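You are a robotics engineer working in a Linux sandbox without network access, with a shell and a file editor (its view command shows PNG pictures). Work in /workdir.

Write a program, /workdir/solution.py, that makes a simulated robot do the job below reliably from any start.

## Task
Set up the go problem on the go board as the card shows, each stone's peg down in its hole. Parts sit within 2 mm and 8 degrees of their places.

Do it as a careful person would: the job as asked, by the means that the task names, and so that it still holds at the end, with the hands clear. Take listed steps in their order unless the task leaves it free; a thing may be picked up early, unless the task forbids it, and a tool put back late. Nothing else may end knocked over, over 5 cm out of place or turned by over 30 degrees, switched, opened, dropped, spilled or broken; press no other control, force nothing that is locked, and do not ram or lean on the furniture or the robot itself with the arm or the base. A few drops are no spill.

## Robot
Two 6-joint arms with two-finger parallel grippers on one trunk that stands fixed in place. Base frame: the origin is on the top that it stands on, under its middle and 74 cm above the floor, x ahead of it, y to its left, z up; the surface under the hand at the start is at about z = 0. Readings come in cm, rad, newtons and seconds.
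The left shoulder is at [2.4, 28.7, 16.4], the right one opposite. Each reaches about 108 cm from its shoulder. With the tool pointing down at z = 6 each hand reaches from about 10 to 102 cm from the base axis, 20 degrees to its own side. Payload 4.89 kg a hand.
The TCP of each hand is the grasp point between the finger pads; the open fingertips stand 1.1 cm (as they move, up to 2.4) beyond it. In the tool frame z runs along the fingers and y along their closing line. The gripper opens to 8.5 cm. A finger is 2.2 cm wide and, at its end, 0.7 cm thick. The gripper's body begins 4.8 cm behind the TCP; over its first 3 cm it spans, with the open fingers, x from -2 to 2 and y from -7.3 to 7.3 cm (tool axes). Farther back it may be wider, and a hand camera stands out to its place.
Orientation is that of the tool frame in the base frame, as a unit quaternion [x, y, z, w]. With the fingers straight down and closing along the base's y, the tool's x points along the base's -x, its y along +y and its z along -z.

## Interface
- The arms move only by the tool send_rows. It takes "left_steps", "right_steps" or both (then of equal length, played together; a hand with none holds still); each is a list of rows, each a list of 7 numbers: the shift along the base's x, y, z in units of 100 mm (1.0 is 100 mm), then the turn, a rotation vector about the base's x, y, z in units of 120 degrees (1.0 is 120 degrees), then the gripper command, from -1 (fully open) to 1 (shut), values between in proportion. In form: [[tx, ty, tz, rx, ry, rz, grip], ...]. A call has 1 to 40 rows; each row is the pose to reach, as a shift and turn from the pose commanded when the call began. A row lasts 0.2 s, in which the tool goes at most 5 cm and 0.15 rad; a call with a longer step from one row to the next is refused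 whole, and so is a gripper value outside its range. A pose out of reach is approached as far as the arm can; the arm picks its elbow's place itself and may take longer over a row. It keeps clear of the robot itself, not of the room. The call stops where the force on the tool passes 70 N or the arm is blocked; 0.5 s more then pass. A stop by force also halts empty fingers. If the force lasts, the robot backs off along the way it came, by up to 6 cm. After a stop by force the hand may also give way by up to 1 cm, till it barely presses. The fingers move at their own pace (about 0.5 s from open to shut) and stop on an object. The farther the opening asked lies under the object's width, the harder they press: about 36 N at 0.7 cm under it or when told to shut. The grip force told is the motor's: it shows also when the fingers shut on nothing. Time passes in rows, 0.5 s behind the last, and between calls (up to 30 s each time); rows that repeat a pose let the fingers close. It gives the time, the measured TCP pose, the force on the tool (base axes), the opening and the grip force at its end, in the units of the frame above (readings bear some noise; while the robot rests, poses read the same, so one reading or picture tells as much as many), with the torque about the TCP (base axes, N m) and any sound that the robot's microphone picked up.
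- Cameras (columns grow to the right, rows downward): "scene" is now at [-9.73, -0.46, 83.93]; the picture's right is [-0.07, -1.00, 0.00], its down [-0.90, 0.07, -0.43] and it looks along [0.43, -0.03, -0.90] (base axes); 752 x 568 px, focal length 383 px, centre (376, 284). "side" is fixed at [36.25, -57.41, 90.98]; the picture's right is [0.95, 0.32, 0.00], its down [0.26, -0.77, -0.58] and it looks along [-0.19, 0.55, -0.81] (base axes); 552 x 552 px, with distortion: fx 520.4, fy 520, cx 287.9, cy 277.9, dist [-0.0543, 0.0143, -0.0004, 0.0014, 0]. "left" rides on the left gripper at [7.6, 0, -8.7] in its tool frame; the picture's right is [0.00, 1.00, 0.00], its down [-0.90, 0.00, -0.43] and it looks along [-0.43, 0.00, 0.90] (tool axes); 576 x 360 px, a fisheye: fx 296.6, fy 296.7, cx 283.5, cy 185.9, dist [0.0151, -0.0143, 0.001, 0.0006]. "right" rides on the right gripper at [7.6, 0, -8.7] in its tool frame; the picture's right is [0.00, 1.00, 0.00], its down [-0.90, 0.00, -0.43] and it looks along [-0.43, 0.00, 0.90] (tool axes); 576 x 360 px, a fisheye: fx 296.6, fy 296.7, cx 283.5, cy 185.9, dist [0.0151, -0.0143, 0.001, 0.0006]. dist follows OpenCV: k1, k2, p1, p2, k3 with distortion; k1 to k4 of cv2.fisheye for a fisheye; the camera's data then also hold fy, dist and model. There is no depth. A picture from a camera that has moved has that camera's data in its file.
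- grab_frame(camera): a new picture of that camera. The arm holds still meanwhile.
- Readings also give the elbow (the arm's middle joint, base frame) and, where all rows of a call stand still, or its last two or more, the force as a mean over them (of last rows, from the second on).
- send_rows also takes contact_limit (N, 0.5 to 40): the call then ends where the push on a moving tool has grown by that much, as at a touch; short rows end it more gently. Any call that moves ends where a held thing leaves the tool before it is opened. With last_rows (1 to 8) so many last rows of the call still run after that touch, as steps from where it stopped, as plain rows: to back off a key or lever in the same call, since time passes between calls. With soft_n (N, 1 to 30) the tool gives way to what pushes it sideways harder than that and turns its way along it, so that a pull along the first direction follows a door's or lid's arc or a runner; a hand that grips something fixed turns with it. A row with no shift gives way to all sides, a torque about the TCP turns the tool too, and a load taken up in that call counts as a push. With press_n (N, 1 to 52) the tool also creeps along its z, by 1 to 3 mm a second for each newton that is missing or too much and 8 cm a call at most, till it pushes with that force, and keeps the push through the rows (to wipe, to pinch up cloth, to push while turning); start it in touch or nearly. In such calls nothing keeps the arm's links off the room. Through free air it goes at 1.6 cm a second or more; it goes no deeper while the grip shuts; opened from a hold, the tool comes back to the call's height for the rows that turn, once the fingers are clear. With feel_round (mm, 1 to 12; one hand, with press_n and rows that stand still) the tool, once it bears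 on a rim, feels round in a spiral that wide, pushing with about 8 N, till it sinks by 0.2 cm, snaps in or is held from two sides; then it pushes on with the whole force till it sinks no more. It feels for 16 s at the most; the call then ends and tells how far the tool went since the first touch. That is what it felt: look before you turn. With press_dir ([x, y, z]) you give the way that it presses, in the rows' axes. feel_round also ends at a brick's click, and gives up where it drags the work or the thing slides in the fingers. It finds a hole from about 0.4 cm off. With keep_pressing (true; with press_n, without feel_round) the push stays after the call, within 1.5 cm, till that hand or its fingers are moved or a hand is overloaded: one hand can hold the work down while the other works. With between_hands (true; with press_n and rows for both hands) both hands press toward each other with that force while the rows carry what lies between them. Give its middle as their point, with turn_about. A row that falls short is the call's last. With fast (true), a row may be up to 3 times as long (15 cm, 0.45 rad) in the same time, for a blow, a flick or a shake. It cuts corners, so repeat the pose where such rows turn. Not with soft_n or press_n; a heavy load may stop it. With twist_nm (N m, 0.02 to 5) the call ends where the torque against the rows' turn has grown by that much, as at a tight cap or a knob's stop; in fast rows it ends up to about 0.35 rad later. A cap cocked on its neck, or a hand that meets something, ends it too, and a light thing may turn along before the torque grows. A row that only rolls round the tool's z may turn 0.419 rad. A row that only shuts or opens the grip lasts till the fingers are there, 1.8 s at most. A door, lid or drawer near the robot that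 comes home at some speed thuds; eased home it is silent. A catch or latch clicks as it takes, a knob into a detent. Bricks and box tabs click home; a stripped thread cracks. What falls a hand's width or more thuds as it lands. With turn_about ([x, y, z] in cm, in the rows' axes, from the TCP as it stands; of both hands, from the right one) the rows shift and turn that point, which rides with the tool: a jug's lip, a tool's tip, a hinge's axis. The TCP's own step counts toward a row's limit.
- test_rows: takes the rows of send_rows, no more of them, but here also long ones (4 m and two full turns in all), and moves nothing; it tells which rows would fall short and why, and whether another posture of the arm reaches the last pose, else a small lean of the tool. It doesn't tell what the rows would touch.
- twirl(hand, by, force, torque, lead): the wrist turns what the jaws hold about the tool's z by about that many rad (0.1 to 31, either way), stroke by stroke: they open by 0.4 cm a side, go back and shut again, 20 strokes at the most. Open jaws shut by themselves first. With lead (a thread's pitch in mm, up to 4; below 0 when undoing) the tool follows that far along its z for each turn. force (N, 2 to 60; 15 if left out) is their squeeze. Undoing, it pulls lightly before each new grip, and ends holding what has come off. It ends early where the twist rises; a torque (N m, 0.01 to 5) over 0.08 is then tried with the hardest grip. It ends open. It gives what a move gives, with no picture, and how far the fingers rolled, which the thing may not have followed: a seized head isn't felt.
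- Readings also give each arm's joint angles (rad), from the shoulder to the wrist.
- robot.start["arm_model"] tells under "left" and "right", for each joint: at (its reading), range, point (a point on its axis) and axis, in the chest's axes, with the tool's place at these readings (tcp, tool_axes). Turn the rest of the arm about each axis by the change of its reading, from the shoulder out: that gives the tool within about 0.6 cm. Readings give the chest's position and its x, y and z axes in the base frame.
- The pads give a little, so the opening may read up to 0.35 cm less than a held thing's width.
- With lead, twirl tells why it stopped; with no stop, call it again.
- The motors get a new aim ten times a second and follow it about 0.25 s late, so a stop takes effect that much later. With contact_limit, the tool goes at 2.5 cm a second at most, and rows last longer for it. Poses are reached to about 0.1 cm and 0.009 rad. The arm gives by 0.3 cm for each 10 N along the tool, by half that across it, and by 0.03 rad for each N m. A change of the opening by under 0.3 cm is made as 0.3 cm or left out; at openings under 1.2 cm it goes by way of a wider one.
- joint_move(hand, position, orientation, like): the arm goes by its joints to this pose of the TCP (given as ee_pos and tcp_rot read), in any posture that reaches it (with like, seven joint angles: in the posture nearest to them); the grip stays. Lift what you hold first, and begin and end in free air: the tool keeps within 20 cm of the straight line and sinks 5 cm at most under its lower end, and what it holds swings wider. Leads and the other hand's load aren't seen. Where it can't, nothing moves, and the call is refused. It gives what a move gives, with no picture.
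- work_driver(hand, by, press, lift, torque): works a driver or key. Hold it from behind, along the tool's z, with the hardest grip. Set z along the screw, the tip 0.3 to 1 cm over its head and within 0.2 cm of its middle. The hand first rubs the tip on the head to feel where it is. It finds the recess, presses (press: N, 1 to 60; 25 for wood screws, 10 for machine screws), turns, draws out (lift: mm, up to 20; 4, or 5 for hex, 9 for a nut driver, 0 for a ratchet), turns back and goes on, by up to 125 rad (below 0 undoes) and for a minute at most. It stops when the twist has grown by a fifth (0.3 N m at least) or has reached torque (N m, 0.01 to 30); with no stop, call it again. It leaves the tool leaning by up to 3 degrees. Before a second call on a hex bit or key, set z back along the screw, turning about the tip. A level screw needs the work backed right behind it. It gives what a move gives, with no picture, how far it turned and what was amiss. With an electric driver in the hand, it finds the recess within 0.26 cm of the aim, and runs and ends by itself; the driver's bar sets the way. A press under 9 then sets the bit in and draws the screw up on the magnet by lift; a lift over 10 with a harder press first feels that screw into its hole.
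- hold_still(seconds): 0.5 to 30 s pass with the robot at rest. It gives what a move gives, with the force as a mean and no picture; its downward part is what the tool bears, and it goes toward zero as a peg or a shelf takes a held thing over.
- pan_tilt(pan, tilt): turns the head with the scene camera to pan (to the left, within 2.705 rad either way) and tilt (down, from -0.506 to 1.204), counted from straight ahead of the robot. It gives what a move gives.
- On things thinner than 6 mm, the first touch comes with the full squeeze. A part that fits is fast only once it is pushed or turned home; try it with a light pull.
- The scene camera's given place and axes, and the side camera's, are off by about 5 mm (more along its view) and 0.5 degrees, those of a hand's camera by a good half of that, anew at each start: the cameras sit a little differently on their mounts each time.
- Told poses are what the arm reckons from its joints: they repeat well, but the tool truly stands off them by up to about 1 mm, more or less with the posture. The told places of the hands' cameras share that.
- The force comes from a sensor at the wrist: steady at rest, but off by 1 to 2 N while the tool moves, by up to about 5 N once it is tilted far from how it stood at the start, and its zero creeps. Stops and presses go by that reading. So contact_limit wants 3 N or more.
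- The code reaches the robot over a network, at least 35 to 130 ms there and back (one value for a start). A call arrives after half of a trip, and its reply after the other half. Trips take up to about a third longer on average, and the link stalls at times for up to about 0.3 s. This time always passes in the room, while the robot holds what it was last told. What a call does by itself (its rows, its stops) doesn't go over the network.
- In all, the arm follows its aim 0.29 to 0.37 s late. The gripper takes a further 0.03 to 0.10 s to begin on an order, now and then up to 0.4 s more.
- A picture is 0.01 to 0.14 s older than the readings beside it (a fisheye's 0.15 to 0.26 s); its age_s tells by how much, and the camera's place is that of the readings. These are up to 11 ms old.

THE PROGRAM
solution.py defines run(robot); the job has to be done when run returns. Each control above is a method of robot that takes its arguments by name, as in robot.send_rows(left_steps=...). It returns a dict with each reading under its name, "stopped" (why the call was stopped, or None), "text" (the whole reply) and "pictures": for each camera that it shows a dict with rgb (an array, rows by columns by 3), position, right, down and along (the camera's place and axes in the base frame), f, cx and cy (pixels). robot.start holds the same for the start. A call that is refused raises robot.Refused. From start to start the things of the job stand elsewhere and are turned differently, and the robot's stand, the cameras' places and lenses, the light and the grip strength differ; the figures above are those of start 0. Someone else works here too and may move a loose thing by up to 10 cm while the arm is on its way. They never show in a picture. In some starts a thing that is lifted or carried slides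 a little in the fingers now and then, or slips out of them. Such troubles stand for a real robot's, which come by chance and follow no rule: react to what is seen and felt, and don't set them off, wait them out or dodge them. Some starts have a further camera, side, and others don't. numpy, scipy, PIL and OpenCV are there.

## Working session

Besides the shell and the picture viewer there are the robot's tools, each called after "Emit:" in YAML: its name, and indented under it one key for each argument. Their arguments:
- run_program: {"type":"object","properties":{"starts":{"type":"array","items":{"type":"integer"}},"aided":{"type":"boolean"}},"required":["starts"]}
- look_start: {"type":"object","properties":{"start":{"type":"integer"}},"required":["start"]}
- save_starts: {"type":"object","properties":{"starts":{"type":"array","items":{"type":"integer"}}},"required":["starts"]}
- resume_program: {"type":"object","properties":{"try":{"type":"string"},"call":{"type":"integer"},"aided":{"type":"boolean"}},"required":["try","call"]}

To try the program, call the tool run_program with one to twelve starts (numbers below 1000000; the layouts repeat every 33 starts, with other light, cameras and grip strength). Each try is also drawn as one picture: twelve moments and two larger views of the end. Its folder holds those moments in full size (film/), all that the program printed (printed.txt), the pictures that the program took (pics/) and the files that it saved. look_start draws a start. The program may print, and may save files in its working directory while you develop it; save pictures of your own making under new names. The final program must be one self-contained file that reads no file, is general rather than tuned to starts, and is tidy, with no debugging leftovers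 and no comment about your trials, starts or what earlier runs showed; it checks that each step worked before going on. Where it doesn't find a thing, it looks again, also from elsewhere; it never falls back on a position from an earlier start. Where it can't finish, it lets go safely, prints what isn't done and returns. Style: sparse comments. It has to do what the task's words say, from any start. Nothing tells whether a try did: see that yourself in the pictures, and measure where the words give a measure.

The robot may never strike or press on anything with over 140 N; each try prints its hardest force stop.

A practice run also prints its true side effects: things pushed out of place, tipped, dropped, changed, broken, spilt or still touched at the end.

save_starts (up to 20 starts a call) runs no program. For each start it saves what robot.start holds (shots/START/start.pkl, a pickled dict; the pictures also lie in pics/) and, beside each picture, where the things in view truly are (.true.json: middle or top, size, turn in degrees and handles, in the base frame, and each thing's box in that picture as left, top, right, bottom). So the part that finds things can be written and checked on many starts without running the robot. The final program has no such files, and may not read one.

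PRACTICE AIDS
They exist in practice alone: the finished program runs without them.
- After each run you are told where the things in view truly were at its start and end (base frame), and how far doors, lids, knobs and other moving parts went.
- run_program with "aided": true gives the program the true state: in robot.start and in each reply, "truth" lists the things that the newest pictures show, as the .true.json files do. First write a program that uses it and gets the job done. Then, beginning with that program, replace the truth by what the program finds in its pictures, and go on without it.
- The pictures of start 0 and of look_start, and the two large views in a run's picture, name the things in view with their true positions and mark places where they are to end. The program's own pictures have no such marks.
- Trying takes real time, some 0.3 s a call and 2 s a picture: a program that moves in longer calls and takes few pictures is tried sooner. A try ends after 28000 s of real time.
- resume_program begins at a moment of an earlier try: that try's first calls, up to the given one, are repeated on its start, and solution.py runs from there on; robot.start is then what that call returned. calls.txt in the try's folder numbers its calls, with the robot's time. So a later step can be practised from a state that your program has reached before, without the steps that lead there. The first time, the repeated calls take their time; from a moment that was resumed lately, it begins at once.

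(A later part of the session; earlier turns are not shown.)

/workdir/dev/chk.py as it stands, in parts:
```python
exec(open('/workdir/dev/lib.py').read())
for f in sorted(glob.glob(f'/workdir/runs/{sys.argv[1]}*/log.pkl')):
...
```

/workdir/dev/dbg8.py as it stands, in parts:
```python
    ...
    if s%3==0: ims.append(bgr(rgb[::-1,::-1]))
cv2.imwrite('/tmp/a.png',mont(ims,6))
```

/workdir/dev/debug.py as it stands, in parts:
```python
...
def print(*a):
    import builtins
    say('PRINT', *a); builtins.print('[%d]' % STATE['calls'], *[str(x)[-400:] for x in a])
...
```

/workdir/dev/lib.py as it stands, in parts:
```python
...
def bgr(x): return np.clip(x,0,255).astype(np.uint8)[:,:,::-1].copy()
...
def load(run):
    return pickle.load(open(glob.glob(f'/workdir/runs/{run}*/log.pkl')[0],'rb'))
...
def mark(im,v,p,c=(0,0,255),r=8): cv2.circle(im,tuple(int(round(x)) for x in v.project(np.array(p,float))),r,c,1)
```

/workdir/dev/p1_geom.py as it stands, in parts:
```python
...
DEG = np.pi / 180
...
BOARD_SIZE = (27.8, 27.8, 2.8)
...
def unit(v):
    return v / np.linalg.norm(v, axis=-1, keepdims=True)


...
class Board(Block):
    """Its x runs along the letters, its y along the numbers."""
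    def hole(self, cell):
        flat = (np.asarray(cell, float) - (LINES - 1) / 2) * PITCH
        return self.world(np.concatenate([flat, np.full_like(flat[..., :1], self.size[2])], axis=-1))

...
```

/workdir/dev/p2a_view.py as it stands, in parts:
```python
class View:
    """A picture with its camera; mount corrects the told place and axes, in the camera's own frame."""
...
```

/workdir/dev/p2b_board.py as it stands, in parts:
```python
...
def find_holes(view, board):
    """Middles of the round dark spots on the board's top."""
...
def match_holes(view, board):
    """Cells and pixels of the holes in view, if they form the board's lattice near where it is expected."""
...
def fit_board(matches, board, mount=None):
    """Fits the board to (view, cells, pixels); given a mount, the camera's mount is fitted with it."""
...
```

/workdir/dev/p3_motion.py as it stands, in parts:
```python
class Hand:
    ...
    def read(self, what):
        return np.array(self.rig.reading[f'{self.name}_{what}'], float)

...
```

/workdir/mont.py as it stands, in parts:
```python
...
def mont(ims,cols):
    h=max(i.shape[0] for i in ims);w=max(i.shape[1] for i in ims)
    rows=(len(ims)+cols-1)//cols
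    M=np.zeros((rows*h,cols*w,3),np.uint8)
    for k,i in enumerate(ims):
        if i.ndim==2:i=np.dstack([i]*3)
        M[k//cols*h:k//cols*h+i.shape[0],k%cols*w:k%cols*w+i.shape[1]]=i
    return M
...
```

Emit:
run_program:
  starts: [1001,1035,1069,1103,1138,1173,1207,1241,1278,1312,1347,1386]

```text
start 1001: the program ran to its end; ended at 501 s after 389 calls; force stops 0; side effects: none; picture: runs/018_start1001/film.png
truly, at the start (base frame, cm): go board middle [33.5, 7.1, 1.4], turned -86.0 degrees; black go stone middle [37.0, 38.4, 1.1], turned -51.0 degrees; black go stone middle [19.5, 44.2, 1.1], turned 168.0 degrees; black go stone middle [28.9, 32.9, 1.1], turned -113.0 degrees; black go stone middle [31.3, 40.3, 1.1], turned -157.0 degrees; black go stone middle [39.7, 27.2, 1.1], turned -73.0 degrees; white go stone middle [15.9, -11.2, 1.1], turned 131.0 degrees; white go stone middle [21.5, -13.9, 1.1], turned 114.0 degrees; white go stone middle [33.7, -29.4, 1.1], turned 98.0 degrees; white go stone middle [22.7, -35.1, 1.1], turned -21.0 degrees; white go stone middle [33.2, -17.7, 1.1], turned -148.0 degrees; go problem card middle [60.4, 5.0, 13.3], turned -90.0 degrees; stone rack middle [22.6, 33.3, 1.2], turned -97.0 degrees
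truly, at the end (base frame, cm): go board middle [33.5, 7.1, 1.4], turned -86.0 degrees; black go stone middle [30.1, 15.3, 3.0], turned -164.0 degrees; black go stone middle [24.5, 14.9, 3.0], turned -167.0 degrees; black go stone middle [25.1, 6.5, 3.0], turned 83.0 degrees; black go stone middle [27.7, 9.5, 3.0], turned 38.0 degrees; black go stone middle [24.8, 12.1, 3.0], turned -141.0 degrees; white go stone middle [25.6, 0.9, 3.0], turned 138.0 degrees; white go stone middle [30.5, 9.6, 3.0], turned -7.0 degrees; white go stone middle [27.9, 6.7, 3.0], turned 128.0 degrees; white go stone middle [35.7, 15.7, 3.0], turned 76.0 degrees; white go stone middle [30.3, 12.5, 3.0], turned 74.0 degrees
Trying again: the stone is no longer there.
All 10 stones are in their holes.

start 1035: the program ran to its end; ended at 554 s after 419 calls; force stops 0; side effects: none; picture: runs/018_start1035/film.png
truly, at the start (base frame, cm): go board middle [34.5, 4.6, 1.4], turned -93.0 degrees; black go stone middle [22.1, 42.0, 1.1], turned 25.0 degrees; black go stone middle [29.4, 43.3, 1.1], turned 131.0 degrees; black go stone middle [33.5, 31.0, 1.1], turned -107.0 degrees; black go stone middle [35.3, 40.6, 1.1], turned 116.0 degrees; black go stone middle [27.3, 34.0, 1.1], turned 145.0 degrees; white go stone middle [13.8, -18.2, 1.1], turned -106.0 degrees; white go stone middle [34.3, -21.8, 1.1], turned -93.0 degrees; white go stone middle [29.6, -29.8, 1.1], turned -151.0 degrees; white go stone middle [18.3, -20.3, 1.1], turned 103.0 degrees; white go stone middle [23.4, -33.5, 1.1], turned -128.0 degrees; go problem card middle [60.4, 5.0, 13.3], turned -90.0 degrees; stone rack middle [20.4, 29.4, 1.2], turned -94.0 degrees; stone rack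 middle [24.5, -21.1, 1.2], turned -84.0 degrees
truly, at the end (base frame, cm): go board middle [34.5, 4.6, 1.4], turned -93.0 degrees; black go stone middle [26.5, 13.3, 3.0], turned -40.0 degrees; black go stone middle [32.0, 13.1, 3.0], turned 30.0 degrees; black go stone middle [26.4, 10.6, 3.0], turned -145.0 degrees; black go stone middle [29.0, 7.6, 3.0], turned -178.0 degrees; black go stone middle [26.1, 5.0, 3.0], turned -27.0 degrees; white go stone middle [31.9, 10.3, 3.0], turned -127.0 degrees; white go stone middle [25.8, -0.6, 3.0], turned -57.0 degrees; white go stone middle [28.9, 4.8, 3.0], turned -158.0 degrees; white go stone middle [31.8, 7.5, 3.0], turned -83.0 degrees; white go stone middle [37.7, 12.8, 3.0], turned 152.0 degrees
Trying again: the fingers did not get the stone by its rim.
All 10 stones are in their holes.

start 1069: the program ran to its end; ended at 403 s after 354 calls; force stops 0; side effects: none; picture: runs/018_start1069/film.png
truly, at the start (base frame, cm): go board middle [33.7, -16.4, 1.4], turned -85.0 degrees; black go stone middle [17.0, 9.0, 1.1], turned 180.0 degrees; black go stone middle [28.6, 2.5, 1.1], turned -145.0 degrees; black go stone middle [14.3, -7.4, 1.1], turned 119.0 degrees; black go stone middle [14.3, 14.6, 1.1], turned -45.0 degrees; black go stone middle [23.3, 24.2, 1.1], turned 115.0 degrees; white go stone middle [13.2, -14.4, 1.1], turned -95.0 degrees; white go stone middle [13.8, -22.4, 1.1], turned 129.0 degrees; white go stone middle [23.8, -55.8, 1.1], turned -100.0 degrees; white go stone middle [19.9, -50.6, 1.1], turned 69.0 degrees; white go stone middle [27.6, -50.7, 1.1], turned -50.0 degrees; go problem card middle [60.4, -15.0, 13.3], turned -90.0 degrees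; stone rack middle [35.5, 8.5, 1.2], turned -92.0 degrees
truly, at the end (base frame, cm): go board middle [33.7, -16.4, 1.4], turned -85.0 degrees; black go stone middle [25.3, -17.2, 3.0], turned 21.0 degrees; black go stone middle [27.9, -14.1, 3.0], turned -139.0 degrees; black go stone middle [30.2, -8.3, 3.0], turned 105.0 degrees; black go stone middle [24.9, -11.6, 3.0], turned -23.0 degrees; black go stone middle [24.6, -8.8, 3.0], turned 77.0 degrees; white go stone middle [30.7, -13.9, 3.0], turned -109.0 degrees; white go stone middle [30.5, -11.1, 3.0], turned -29.0 degrees; white go stone middle [25.8, -22.7, 3.0], turned -12.0 degrees; white go stone middle [28.1, -16.9, 3.0], turned 136.0 degrees; white go stone middle [35.8, -7.8, 3.0], turned -20.0 degrees
Trying again: the stone is no longer there.
Trying again: the stone is no longer there.
Trying again: the stone is no longer there.
Trying again: the stone is no longer there.
All 10 stones are in their holes.

start 1103: the program ran to its end; ended at 542 s after 419 calls; force stops 0; side effects: none; picture: runs/018_start1103/film.png
truly, at the start (base frame, cm): go board middle [33.4, 5.0, 1.4], turned -90.0 degrees; black go stone middle [14.4, 12.4, 1.1], turned -44.0 degrees; black go stone middle [15.8, 2.3, 1.1], turned -50.0 degrees; black go stone middle [13.3, 25.8, 1.1], turned 60.0 degrees; black go stone middle [24.2, 42.0, 1.1], turned -147.0 degrees; black go stone middle [33.1, 23.7, 1.1], turned 104.0 degrees; white go stone middle [38.3, -12.8, 1.1], turned 42.0 degrees; white go stone middle [22.6, -31.9, 1.1], turned -109.0 degrees; white go stone middle [37.4, -33.4, 1.0], turned 84.0 degrees; white go stone middle [26.8, -16.2, 1.0], turned 66.0 degrees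; white go stone middle [13.2, -3.5, 1.1], turned -44.0 degrees; go problem card middle [59.4, 6.2, 13.3], turned -89.0 degrees; stone rack middle [31.9, -25.3, 1.2], turned -99.0 degrees
truly, at the end (base frame, cm): go board middle [33.4, 5.0, 1.4], turned -90.0 degrees; black go stone middle [25.0, 5.0, 3.0], turned -68.0 degrees; black go stone middle [25.0, 10.6, 3.0], turned -110.0 degrees; black go stone middle [27.8, 7.8, 3.0], turned 150.0 degrees; black go stone middle [25.0, 13.4, 3.0], turned 78.0 degrees; black go stone middle [30.6, 13.4, 3.0], turned 80.0 degrees; white go stone middle [36.2, 13.4, 3.0], turned 64.0 degrees; white go stone middle [27.8, 5.0, 3.0], turned -57.0 degrees; white go stone middle [25.0, -0.6, 3.0], turned 138.0 degrees; white go stone middle [30.6, 7.8, 3.0], turned -34.0 degrees; white go stone middle [30.6, 10.6, 3.0], turned -51.0 degrees
Trying again: the fingers did not get the stone by its rim.
All 10 stones are in their holes.

start 1138: the program ran to its end; ended at 511 s after 369 calls; force stops 0; side effects: none; picture: runs/018_start1138/film.png
truly, at the start (base frame, cm): go board middle [32.9, 5.9, 1.4], turned -94.0 degrees; black go stone middle [21.1, 42.9, 1.1], turned 21.0 degrees; black go stone middle [32.1, 28.7, 1.0], turned 92.0 degrees; black go stone middle [32.5, 34.5, 1.1], turned -76.0 degrees; black go stone middle [16.8, 29.9, 1.1], turned -140.0 degrees; black go stone middle [18.4, 37.2, 1.1], turned 41.0 degrees; white go stone middle [21.4, -33.2, 1.1], turned -63.0 degrees; white go stone middle [18.6, -27.2, 1.1], turned 49.0 degrees; white go stone middle [35.9, -15.9, 1.1], turned -29.0 degrees; white go stone middle [14.0, -7.2, 1.1], turned 96.0 degrees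; white go stone middle [19.8, -12.7, 1.1], turned -43.0 degrees; go problem card middle [59.5, 0.8, 13.3], turned -90.0 degrees; stone rack middle [25.5, -21.0, 1.2], turned -90.0 degrees
truly, at the end (base frame, cm): go board middle [32.9, 5.9, 1.4], turned -94.0 degrees; black go stone middle [30.6, 14.5, 3.0], turned -90.0 degrees; black go stone middle [25.0, 14.9, 3.0], turned 80.0 degrees; black go stone middle [27.5, 9.1, 3.0], turned 104.0 degrees; black go stone middle [24.9, 12.1, 3.0], turned -18.0 degrees; black go stone middle [24.5, 6.5, 3.0], turned 62.0 degrees; white go stone middle [30.5, 11.7, 3.0], turned -16.0 degrees; white go stone middle [27.3, 6.3, 3.0], turned 100.0 degrees; white go stone middle [36.2, 14.1, 3.0], turned 7.0 degrees; white go stone middle [30.3, 8.9, 3.0], turned 88.0 degrees; white go stone middle [24.1, 0.9, 3.0], turned 34.0 degrees
Trying again: the arm fell short.
All 10 stones are in their holes.

start 1173: the program ran to its end; ended at 679 s after 537 calls; force stops 0; side effects: none; picture: runs/018_start1173/film.png
truly, at the start (base frame, cm): go board middle [29.2, -3.8, 1.4], turned -89.0 degrees; black go stone middle [39.9, 13.5, 1.1], turned -173.0 degrees; black go stone middle [18.7, 30.7, 1.1], turned -115.0 degrees; black go stone middle [37.9, 23.6, 1.1], turned -32.0 degrees; black go stone middle [17.9, 19.6, 1.1], turned -99.0 degrees; black go stone middle [32.5, 32.1, 1.1], turned -128.0 degrees; white go stone middle [38.3, -25.8, 1.1], turned -119.0 degrees; white go stone middle [18.2, -23.3, 1.1], turned 163.0 degrees; white go stone middle [15.5, -32.2, 1.1], turned 176.0 degrees; white go stone middle [37.5, -43.6, 1.1], turned -19.0 degrees; white go stone middle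 [28.1, -36.9, 1.1], turned -8.0 degrees; go problem card middle [56.5, -8.7, 13.3], turned -89.0 degrees; stone rack middle [34.1, -35.1, 1.2], turned -88.0 degrees; stone rack middle [25.5, 21.0, 1.2], turned -90.0 degrees
truly, at the end (base frame, cm): go board middle [29.2, -3.8, 1.4], turned -89.0 degrees; black go stone middle [26.3, 4.6, 3.0], turned -167.0 degrees; black go stone middle [20.8, -3.9, 3.0], turned 133.0 degrees; black go stone middle [20.7, 1.7, 3.0], turned -78.0 degrees; black go stone middle [20.7, 4.6, 3.0], turned -10.0 degrees; black go stone middle [23.5, -1.1, 3.0], turned 156.0 degrees; white go stone middle [26.3, -1.0, 3.0], turned 9.0 degrees; white go stone middle [23.6, -3.8, 3.0], turned 29.0 degrees; white go stone middle [26.3, 1.8, 3.0], turned 12.0 degrees; white go stone middle [31.8, 4.6, 3.0], turned -5.0 degrees; white go stone middle [20.8, -9.5, 3.0], turned 178.0 degrees; stone rack middle [34.1, -35.1, 1.2], turned -88.0 degrees
Looking again: the views of the left camera do not agree.
Trying again: the stone is no longer there.
Trying again: the stone is no longer there.
Trying again: the stone is no longer there.
Trying again: the stone is no longer there.
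Trying again: the stone is no longer there.
All 10 stones are in their holes.

start 1207: the program ran to its end; ended at 585 s after 438 calls; force stops 0; side effects: none; picture: runs/018_start1207/film.png
truly, at the start (base frame, cm): go board middle [26.2, 3.5, 1.4], turned -89.0 degrees; black go stone middle [38.0, 23.5, 1.1], turned 164.0 degrees; black go stone middle [18.5, 39.2, 1.1], turned -83.0 degrees; black go stone middle [14.9, 31.7, 1.1], turned -97.0 degrees; black go stone middle [37.0, 32.4, 1.1], turned 143.0 degrees; black go stone middle [32.6, 22.5, 1.1], turned -149.0 degrees; white go stone middle [33.8, -27.8, 1.1], turned 23.0 degrees; white go stone middle [18.7, -14.7, 1.1], turned 85.0 degrees; white go stone middle [23.9, -29.4, 0.8], turned 56.0 degrees; white go stone middle [32.5, -20.3, 1.1], turned 6.0 degrees; white go stone middle [17.1, -24.6, 1.1], turned 93.0 degrees; go problem card middle [55.7, -1.0, 13.3], turned -100.0 degrees; stone rack middle [25.5, -21.0, 1.2], turned -90.0 degrees
truly, at the end (base frame, cm): go board middle [20.4, 6.3, 1.4], turned -88.0 degrees; black go stone middle [17.4, 14.6, 3.0], turned 134.0 degrees; black go stone middle [12.0, 6.0, 3.0], turned -50.0 degrees; black go stone middle [11.8, 11.6, 3.0], turned -143.0 degrees; black go stone middle [14.7, 8.9, 3.0], turned 73.0 degrees; black go stone middle [11.7, 14.5, 3.0], turned 158.0 degrees; white go stone middle [22.9, 14.8, 3.0], turned -169.0 degrees; white go stone middle [17.5, 9.0, 3.0], turned 91.0 degrees; white go stone middle [12.1, 0.4, 3.0], turned -47.0 degrees; white go stone middle [14.8, 6.2, 3.0], turned 100.0 degrees; white go stone middle [17.4, 11.9, 3.0], turned -30.0 degrees
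Looking again: the views of the left camera do not agree.
Trying again: the stone is no longer there.
All 10 stones are in their holes.

start 1241: the program ran to its end; ended at 601 s after 475 calls; force stops 0; side effects: none; picture: runs/018_start1241/film.png
truly, at the start (base frame, cm): go board middle [34.9, -6.8, 1.4], turned -90.0 degrees; black go stone middle [15.8, 27.8, 1.1], turned -152.0 degrees; black go stone middle [32.9, 27.8, 1.1], turned 9.0 degrees; black go stone middle [39.7, 15.4, 1.1], turned 53.0 degrees; black go stone middle [27.4, 11.6, 1.1], turned 131.0 degrees; black go stone middle [18.6, 21.4, 1.1], turned -28.0 degrees; white go stone middle [36.8, -23.9, 1.1], turned -84.0 degrees; white go stone middle [17.6, -32.8, 1.1], turned 29.0 degrees; white go stone middle [14.7, -10.5, 1.1], turned 78.0 degrees; white go stone middle [34.4, -36.0, 1.1], turned -34.0 degrees; white go stone middle [19.0, -43.2, 1.1], turned -91.0 degrees; go problem card middle [60.4, -5.0, 13.3], turned -90.0 degrees; stone rack middle [25.5, -31.0, 1.2], turned -90.0 degrees
truly, at the end (base frame, cm): go board middle [34.9, -6.8, 1.4], turned -90.0 degrees; black go stone middle [26.5, -1.3, 3.0], turned -143.0 degrees; black go stone middle [26.5, 1.5, 3.0], turned 43.0 degrees; black go stone middle [29.4, -4.0, 3.0], turned 56.0 degrees; black go stone middle [32.1, 1.6, 3.0], turned 73.0 degrees; black go stone middle [26.5, -6.9, 3.0], turned -24.0 degrees; white go stone middle [37.7, 1.6, 3.0], turned -68.0 degrees; white go stone middle [32.1, -1.2, 3.0], turned -76.0 degrees; white go stone middle [26.6, -12.4, 3.0], turned 63.0 degrees; white go stone middle [32.1, -4.0, 3.0], turned 18.0 degrees; white go stone middle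 [29.4, -6.9, 3.0], turned -9.0 degrees
Trying again: the stone slipped out.
Trying again: the stone slipped out.
All 10 stones are in their holes.

start 1278: the program ran to its end; ended at 410 s after 323 calls; force stops 0; side effects: none; picture: runs/018_start1278/film.png
truly, at the start (base frame, cm): go board middle [33.1, -1.4, 1.4], turned -92.0 degrees; black go stone middle [14.6, 3.6, 1.1], turned -151.0 degrees; black go stone middle [15.6, -2.0, 1.1], turned -90.0 degrees; black go stone middle [28.5, 35.5, 1.1], turned 69.0 degrees; black go stone middle [14.3, 10.7, 1.1], turned 154.0 degrees; black go stone middle [35.9, 33.5, 1.1], turned 21.0 degrees; white go stone middle [13.1, -8.6, 1.1], turned 45.0 degrees; white go stone middle [24.3, -35.3, 1.1], turned 101.0 degrees; white go stone middle [17.9, -22.6, 1.1], turned -163.0 degrees; white go stone middle [20.0, -36.4, 1.1], turned 92.0 degrees; white go stone middle [31.6, -32.6, 1.1], turned 0.0 degrees; go problem card middle [60.0, -0.5, 13.3], turned -90.0 degrees; stone rack middle [25.5, 26.0, 1.2], turned -90.0 degrees; stone rack middle [25.5, -26.0, 1.2], turned -90.0 degrees
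truly, at the end (base frame, cm): go board middle [33.1, -1.4, 1.4], turned -92.0 degrees; black go stone middle [24.9, 4.6, 3.0], turned -46.0 degrees; black go stone middle [24.6, -1.0, 3.0], turned -105.0 degrees; black go stone middle [25.0, 7.4, 3.0], turned 24.0 degrees; black go stone middle [27.6, 1.6, 3.0], turned 163.0 degrees; black go stone middle [30.6, 7.1, 3.0], turned -26.0 degrees; white go stone middle [27.5, -1.1, 3.0], turned 12.0 degrees; white go stone middle [30.4, 1.6, 3.0], turned -170.0 degrees; white go stone middle [30.5, 4.3, 3.0], turned -75.0 degrees; white go stone middle [36.2, 6.9, 3.0], turned 162.0 degrees; white go stone middle [24.5, -6.7, 3.0], turned 114.0 degrees
All 10 stones are in their holes.

start 1312: the program ran to its end; ended at 393 s after 311 calls; force stops 0; side effects: none; picture: runs/018_start1312/film.png
truly, at the start (base frame, cm): go board middle [28.4, 0.0, 1.4], turned -90.0 degrees; black go stone middle [29.5, 17.5, 1.1], turned 127.0 degrees; black go stone middle [27.9, 24.8, 1.1], turned 140.0 degrees; black go stone middle [9.2, 28.8, 1.1], turned -176.0 degrees; black go stone middle [28.6, 34.1, 1.1], turned 111.0 degrees; black go stone middle [23.8, 40.2, 1.1], turned -153.0 degrees; white go stone middle [9.0, 10.3, 1.1], turned -96.0 degrees; white go stone middle [12.0, -17.2, 1.1], turned -150.0 degrees; white go stone middle [27.8, -30.0, 1.1], turned 32.0 degrees; white go stone middle [22.6, -36.5, 1.1], turned 136.0 degrees; white go stone middle [8.6, -0.1, 1.1], turned 40.0 degrees; go problem card middle [54.6, -3.6, 13.3], turned -89.0 degrees
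truly, at the end (base frame, cm): go board middle [28.4, 0.0, 1.4], turned -90.0 degrees; black go stone middle [20.0, 8.4, 3.0], turned 20.0 degrees; black go stone middle [22.8, 2.8, 3.0], turned 143.0 degrees; black go stone middle [20.0, 0.0, 3.0], turned -66.0 degrees; black go stone middle [20.0, 5.6, 3.0], turned 156.0 degrees; black go stone middle [25.6, 8.4, 3.0], turned 140.0 degrees; white go stone middle [25.6, 2.8, 3.0], turned -81.0 degrees; white go stone middle [20.0, -5.6, 3.0], turned -119.0 degrees; white go stone middle [25.6, 5.6, 3.0], turned 124.0 degrees; white go stone middle [22.8, 0.0, 3.0], turned 160.0 degrees; white go stone middle [31.2, 8.4, 3.0], turned -45.0 degrees
All 10 stones are in their holes.

start 1347: the program ran to its end; ended at 628 s after 458 calls; force stops 0; side effects: none; picture: runs/018_start1347/film.png
truly, at the start (base frame, cm): go board middle [26.7, -0.1, 1.4], turned -103.0 degrees; black go stone middle [34.4, 21.9, 1.1], turned 104.0 degrees; black go stone middle [39.4, 19.7, 1.1], turned -44.0 degrees; black go stone middle [14.7, 30.9, 1.1], turned -146.0 degrees; black go stone middle [30.7, 38.7, 1.1], turned 129.0 degrees; black go stone middle [17.8, 38.3, 1.1], turned 55.0 degrees; white go stone middle [25.8, -36.6, 1.1], turned -75.0 degrees; white go stone middle [32.8, -26.8, 1.1], turned -49.0 degrees; white go stone middle [19.3, -35.1, 1.1], turned 34.0 degrees; white go stone middle [37.8, -25.7, 1.1], turned -4.0 degrees; white go stone middle [15.8, -31.1, 1.1], turned 91.0 degrees; go problem card middle [56.5, -10.8, 13.3], turned -85.0 degrees; stone rack middle [25.5, 26.0, 1.2], turned -90.0 degrees
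truly, at the end (base frame, cm): go board middle [26.7, -0.1, 1.4], turned -103.0 degrees; black go stone middle [25.9, 8.7, 3.0], turned 141.0 degrees; black go stone middle [19.8, 7.3, 3.0], turned -135.0 degrees; black go stone middle [18.5, 1.8, 3.0], turned -17.0 degrees; black go stone middle [20.4, 10.0, 3.0], turned 52.0 degrees; black go stone middle [21.9, 3.9, 3.0], turned -77.0 degrees; white go stone middle [31.3, 7.4, 3.0], turned 89.0 degrees; white go stone middle [17.2, -3.6, 3.0], turned -56.0 degrees; white go stone middle [24.6, 3.3, 3.0], turned 56.0 degrees; white go stone middle [25.3, 6.0, 3.0], turned 70.0 degrees; white go stone middle [21.3, 1.2, 3.0], turned -69.0 degrees
Trying again: the stone slipped out.
Trying again: the stone is no longer there.
All 10 stones are in their holes.

start 1386: the program ran to its end; ended at 471 s after 357 calls; force stops 0; side effects: none; picture: runs/018_start1386/film.png
truly, at the start (base frame, cm): go board middle [33.7, -1.7, 1.4], turned -90.0 degrees; black go stone middle [33.5, 17.6, 1.1], turned -110.0 degrees; black go stone middle [24.6, 39.3, 1.1], turned -167.0 degrees; black go stone middle [27.5, 16.6, 1.1], turned 142.0 degrees; black go stone middle [16.7, 26.1, 1.1], turned -7.0 degrees; black go stone middle [25.0, 25.2, 1.1], turned 91.0 degrees; white go stone middle [24.5, -37.4, 1.1], turned -167.0 degrees; white go stone middle [36.2, -23.3, 1.1], turned -111.0 degrees; white go stone middle [20.5, -36.8, 1.1], turned -147.0 degrees; white go stone middle [14.8, -22.8, 1.1], turned 104.0 degrees; white go stone middle [16.5, 5.9, 1.1], turned -83.0 degrees; go problem card middle [60.4, -1.2, 13.3], turned -91.0 degrees; stone rack middle [31.2, 32.3, 1.2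], turned -89.0 degrees
truly, at the end (base frame, cm): go board middle [33.7, -1.7, 1.4], turned -90.0 degrees; black go stone middle [30.8, 6.7, 3.0], turned -20.0 degrees; black go stone middle [25.2, 6.6, 3.0], turned 50.0 degrees; black go stone middle [25.2, 3.8, 3.0], turned -172.0 degrees; black go stone middle [25.3, -1.7, 3.0], turned -98.0 degrees; black go stone middle [28.1, 1.0, 3.0], turned 61.0 degrees; white go stone middle [25.2, -7.3, 3.0], turned -49.0 degrees; white go stone middle [30.9, 3.8, 3.0], turned -77.0 degrees; white go stone middle [28.1, -1.8, 3.0], turned -118.0 degrees; white go stone middle [30.9, 1.0, 3.0], turned 122.0 degrees; white go stone middle [36.4, 6.7, 3.0], turned -135.0 degrees
Trying again: the stone is no longer there.
Trying again: the stone is no longer there.
All 10 stones are in their holes.
```

```bash
cd /workdir; cat > dev/ends.py <<'E'
import sys,numpy as np
B={(1,1),(2,1),(4,1),(3,2),(1,3)}; W={(1,5),(2,3),(3,3),(4,2),(6,1)}
for line in sys.stdin:
    if not line.strip(): continue
    n=[float(x) for x in line.split()]; c,y,p=np.array(n[1:3]),n[3],np.reshape(n[4:],(10,2)); best=None
    for d in np.linspace(-.5,.5,11):
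        a=np.radians(y+d); q=(p-c)@np.array([[np.cos(a),-np.sin(a)],[np.sin(a),np.cos(a)]])/2.8+4; r=np.round(q)
        e=np.linalg.norm(q-r,axis=1).max()*2.8; cells=[tuple(x) for x in r.astype(int).tolist()]
        best=min(best or (9,),(e,set(cells[:5])==B and set(cells[5:])==W))
    print(int(n[0]),'pattern ok' if best[1] else 'WRONG','worst %.1f mm'%(10*best[0]))
E
python3 dev/ends.py <<'E'
1001 33.5 7.1 -86 30.1 15.3 24.5 14.9 25.1 6.5 27.7 9.5 24.8 12.1 25.6 0.9 30.5 9.6 27.9 6.7 35.7 15.7 30.3 12.5
1035 34.5 4.6 -93 26.5 13.3 32.0 13.1 26.4 10.6 29.0 7.6 26.1 5.0 31.9 10.3 25.8 -0.6 28.9 4.8 31.8 7.5 37.7 12.8
1069 33.7 -16.4 -85 25.3 -17.2 27.9 -14.1 30.2 -8.3 24.9 -11.6 24.6 -8.8 30.7 -13.9 30.5 -11.1 25.8 -22.7 28.1 -16.9 35.8 -7.8
1103 33.4 5.0 -90 25.0 5.0 25.0 10.6 27.8 7.8 25.0 13.4 30.6 13.4 36.2 13.4 27.8 5.0 25.0 -0.6 30.6 7.8 30.6 10.6
1138 32.9 5.9 -94 30.6 14.5 25.0 14.9 27.5 9.1 24.9 12.1 24.5 6.5 30.5 11.7 27.3 6.3 36.2 14.1 30.3 8.9 24.1 0.9
1173 29.2 -3.8 -89 26.3 4.6 20.8 -3.9 20.7 1.7 20.7 4.6 23.5 -1.1 26.3 -1.0 23.6 -3.8 26.3 1.8 31.8 4.6 20.8 -9.5
1207 20.4 6.3 -88 17.4 14.6 12.0 6.0 11.8 11.6 14.7 8.9 11.7 14.5 22.9 14.8 17.5 9.0 12.1 0.4 14.8 6.2 17.4 11.9
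1241 34.9 -6.8 -90 26.5 -1.3 26.5 1.5 29.4 -4.0 32.1 1.6 26.5 -6.9 37.7 1.6 32.1 -1.2 26.6 -12.4 32.1 -4.0 29.4 -6.9
1278 33.1 -1.4 -92 24.9 4.6 24.6 -1.0 25.0 7.4 27.6 1.6 30.6 7.1 27.5 -1.1 30.4 1.6 30.5 4.3 36.2 6.9 24.5 -6.7
1312 28.4 0.0 -90 20.0 8.4 22.8 2.8 20.0 0.0 20.0 5.6 25.6 8.4 25.6 2.8 20.0 -5.6 25.6 5.6 22.8 0.0 31.2 8.4
1347 26.7 -0.1 -103 25.9 8.7 19.8 7.3 18.5 1.8 20.4 10.0 21.9 3.9 31.3 7.4 17.2 -3.6 24.6 3.3 25.3 6.0 21.3 1.2
1386 33.7 -1.7 -90 30.8 6.7 25.2 6.6 25.2 3.8 25.3 -1.7 28.1 1.0 25.2 -7.3 30.9 3.8 28.1 -1.8 30.9 1.0 36.4 6.7
E
ls runs/018_start1207/pics | head -24 | tr '\n' ' '; echo; ls runs/018_start1173/pics | head -24 | tr '\n' ' '; cat mont.py
```

```text
1001 pattern ok worst 0.9 mm
1035 pattern ok worst 0.8 mm
1069 pattern ok worst 0.8 mm
1103 pattern ok worst 0.0 mm
1138 pattern ok worst 1.0 mm
1173 pattern ok worst 1.0 mm
1207 pattern ok worst 0.9 mm
1241 pattern ok worst 1.2 mm
1278 pattern ok worst 1.1 mm
1312 pattern ok worst 0.0 mm
1347 pattern ok worst 0.6 mm
1386 pattern ok worst 1.2 mm
000_left.json 000_left.png 000_right.json 000_right.png 000_scene.json 000_scene.png 000_side.json 000_side.png 008_scene.json 008_scene.png 011_left.json 011_left.png 014_left.json 014_left.png 018_left.json 018_left.png 022_left.json 022_left.png 025_left.json 025_left.png 029_left.json 029_left.png 032_left.json 032_left.png 
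000_left.json 000_left.png 000_right.json 000_right.png 000_scene.json 000_scene.png 000_side.json 000_side.png 008_scene.json 008_scene.png 011_left.json 011_left.png 015_left.json 015_left.png 018_left.json 018_left.png 022_left.json 022_left.png 025_left.json 025_left.png 029_left.json 029_left.png 032_left.json 032_left.png import cv2,numpy as np,pickle,sys
def mont(ims,cols):
    h=max(i.shape[0] for i in ims);w=max(i.shape[1] for i in ims)
    rows=(len(ims)+cols-1)//cols
    M=np.zeros((rows*h,cols*w,3),np.uint8)
    for k,i in enumerate(ims):
        if i.ndim==2:i=np.dstack([i]*3)
        M[k//cols*h:k//cols*h+i.shape[0],k%cols*w:k%cols*w+i.shape[1]]=i
    return M
if __name__=='__main__':
    for b in range(0,33,6):
        ims=[]
        for s in range(b,min(33,b+6)):
            d=pickle.load(open(f'shots/{s}/start.pkl','rb'))
            im=d['pictures']['scene']['rgb'][:,:,::-1].copy()
            cv2.putText(im,str(s),(5,25),0,1,(0,0,255),2)
            ims.append(im)
        cv2.imwrite(f'/tmp/m{b}.png',mont(ims,3))
```

View /workdir/runs/018_start1207/film.png

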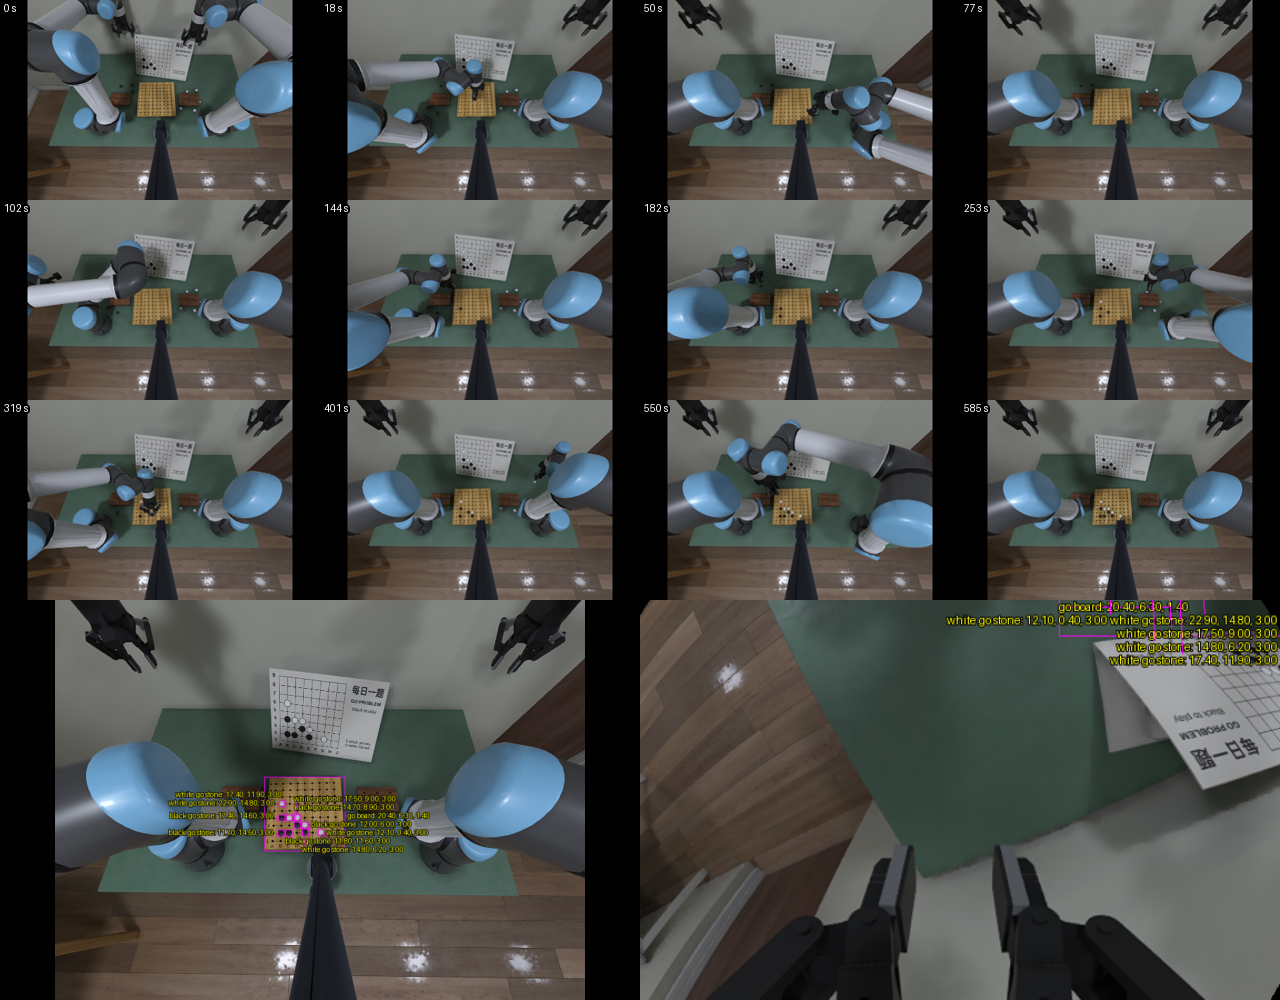

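```bash
cd /workdir; cat > /tmp/a.py <<'E'
exec(open('/workdir/dev/lib.py').read())
def pic(f):
    j=json.load(open(f[:-3]+'json')); j['rgb']=cv2.imread(f)[:,:,::-1].copy(); j['position']=np.array(j['position']); return j
ims=[]
for run,b in (('018_start1207',Board(np.array([26.2,3.5,0]),-89*DEG,BOARD_SIZE)),('018_start1173',Board(np.array([29.2,-3.8,0]),-89*DEG,BOARD_SIZE))):
    fs=[f for f in sorted(glob.glob(f'runs/{run}/pics/*_left.png')) if 17<int(f.split('/')[-1][:3])<45][:6]
    for f in fs:
        p=pic(f); v=View(p); m=match_holes(v,b); im=bgr(p['rgb'])
        for c in itertools.product((0,8),repeat=2): mark(im,v,b.hole(c),(0,0,255),6)
        fit=fit_board([(v,*m)],b) if m else None
        tool_z=unit(.9*np.array(p['along'])-.43*np.array(p['down'])); tool_x=unit(-.43*np.array(p['along'])-.9*np.array(p['down']))
        tip=p['position']-7.6*tool_x+(8.7+1.1)*tool_z
        print(f[5:],'tips',tip,len(find_holes(v,b)),m and len(m[0]),fit and (fit[0].at,round(fit[0].yaw/DEG,1),round(fit[2],2)))
        cv2.putText(im,f[9:18]+f[-13:-9],(5,20),0,.7,(0,255,255),2); ims.append(cv2.resize(im,None,fx=.7,fy=.7))
cv2.imwrite('/tmp/a.png',mont(ims,3))
E
python3 /tmp/a.py
```

```text
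018_start1207/pics/018_left.png tips [31.94 -0.05 26.42] 80 80 (array([26.33,  3.27, -0.27]), np.float64(-89.0), np.float64(0.07))
018_start1207/pics/022_left.png tips [26.32  3.26  9.67] 64 62 (array([26.05,  3.28, -0.15]), np.float64(-89.1), np.float64(0.13))
018_start1207/pics/025_left.png tips [25.87  3.17  9.66] 59 None None
018_start1207/pics/029_left.png tips [26.28  3.25  9.6 ] 56 None None
018_start1207/pics/032_left.png tips [26.49  2.97  9.56] 45 None None
018_start1207/pics/036_left.png tips [26.07  3.09  9.62] 54 None None
018_start1173/pics/018_left.png tips [35.88 -2.36 26.58] 64 64 (array([29.26, -3.68, -0.17]), np.float64(-89.3), np.float64(0.07))
018_start1173/pics/022_left.png tips [17.    4.56 23.39] 57 57 (array([29.36, -3.83, -0.04]), np.float64(-89.4), np.float64(0.08))
018_start1173/pics/025_left.png tips [29.39 -3.75  9.76] 50 50 (array([29.24, -3.94, -0.09]), np.float64(-89.3), np.float64(0.11))
018_start1173/pics/029_left.png tips [28.84 -3.87 10.  ] 48 48 (array([29.23, -3.67, -0.12]), np.float64(-89.4), np.float64(0.12))
018_start1173/pics/032_left.png tips [29.29 -3.9   9.77] 49 49 (array([29.04, -3.67, -0.1 ]), np.float64(-89.4), np.float64(0.13))
```

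View /tmp/a.png

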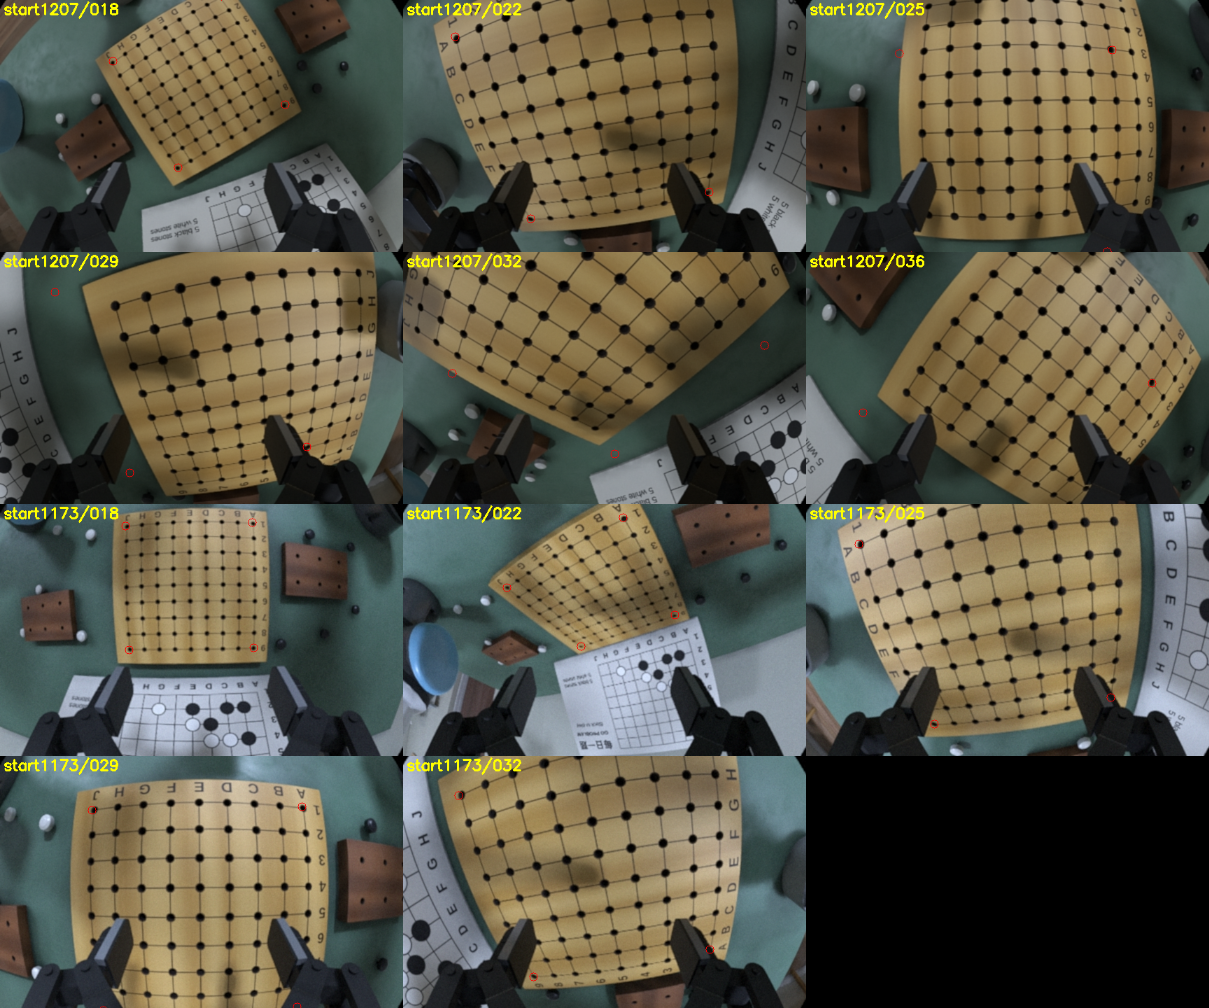

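```bash
cd /workdir && md5sum solution.py && wc -l solution.py && python3 -m py_compile solution.py && grep -nE "truth|pickle|open\(|imwrite|\.save|DEBUG|start [0-9]|trial" solution.py; echo ---; grep -nE "^(import|from) " solution.py; echo ---; grep -c "#" solution.py; ls; ls -d */ | head -50
```

```text
36a2bb7c1568911390e85477895eff26  solution.py
1743 solution.py
549:        trial = Board(x[:3], x[3], BOARD_SIZE)
556:            parts.append((view.project(trial.hole(cells)) - pixels).ravel())
---
5:import contextlib
6:import functools
7:import itertools
8:from dataclasses import dataclass, replace
9:from typing import NamedTuple
11:import cv2
12:import numpy as np
13:from scipy import ndimage, optimize
14:from scipy.spatial.transform import Rotation
---
3
__pycache__
build.sh
dev
m2.py
mont.py
pics
runs
shots
solution.py
start0
summ.py
summ2.py
__pycache__/
dev/
pics/
runs/
shots/
start0/
```

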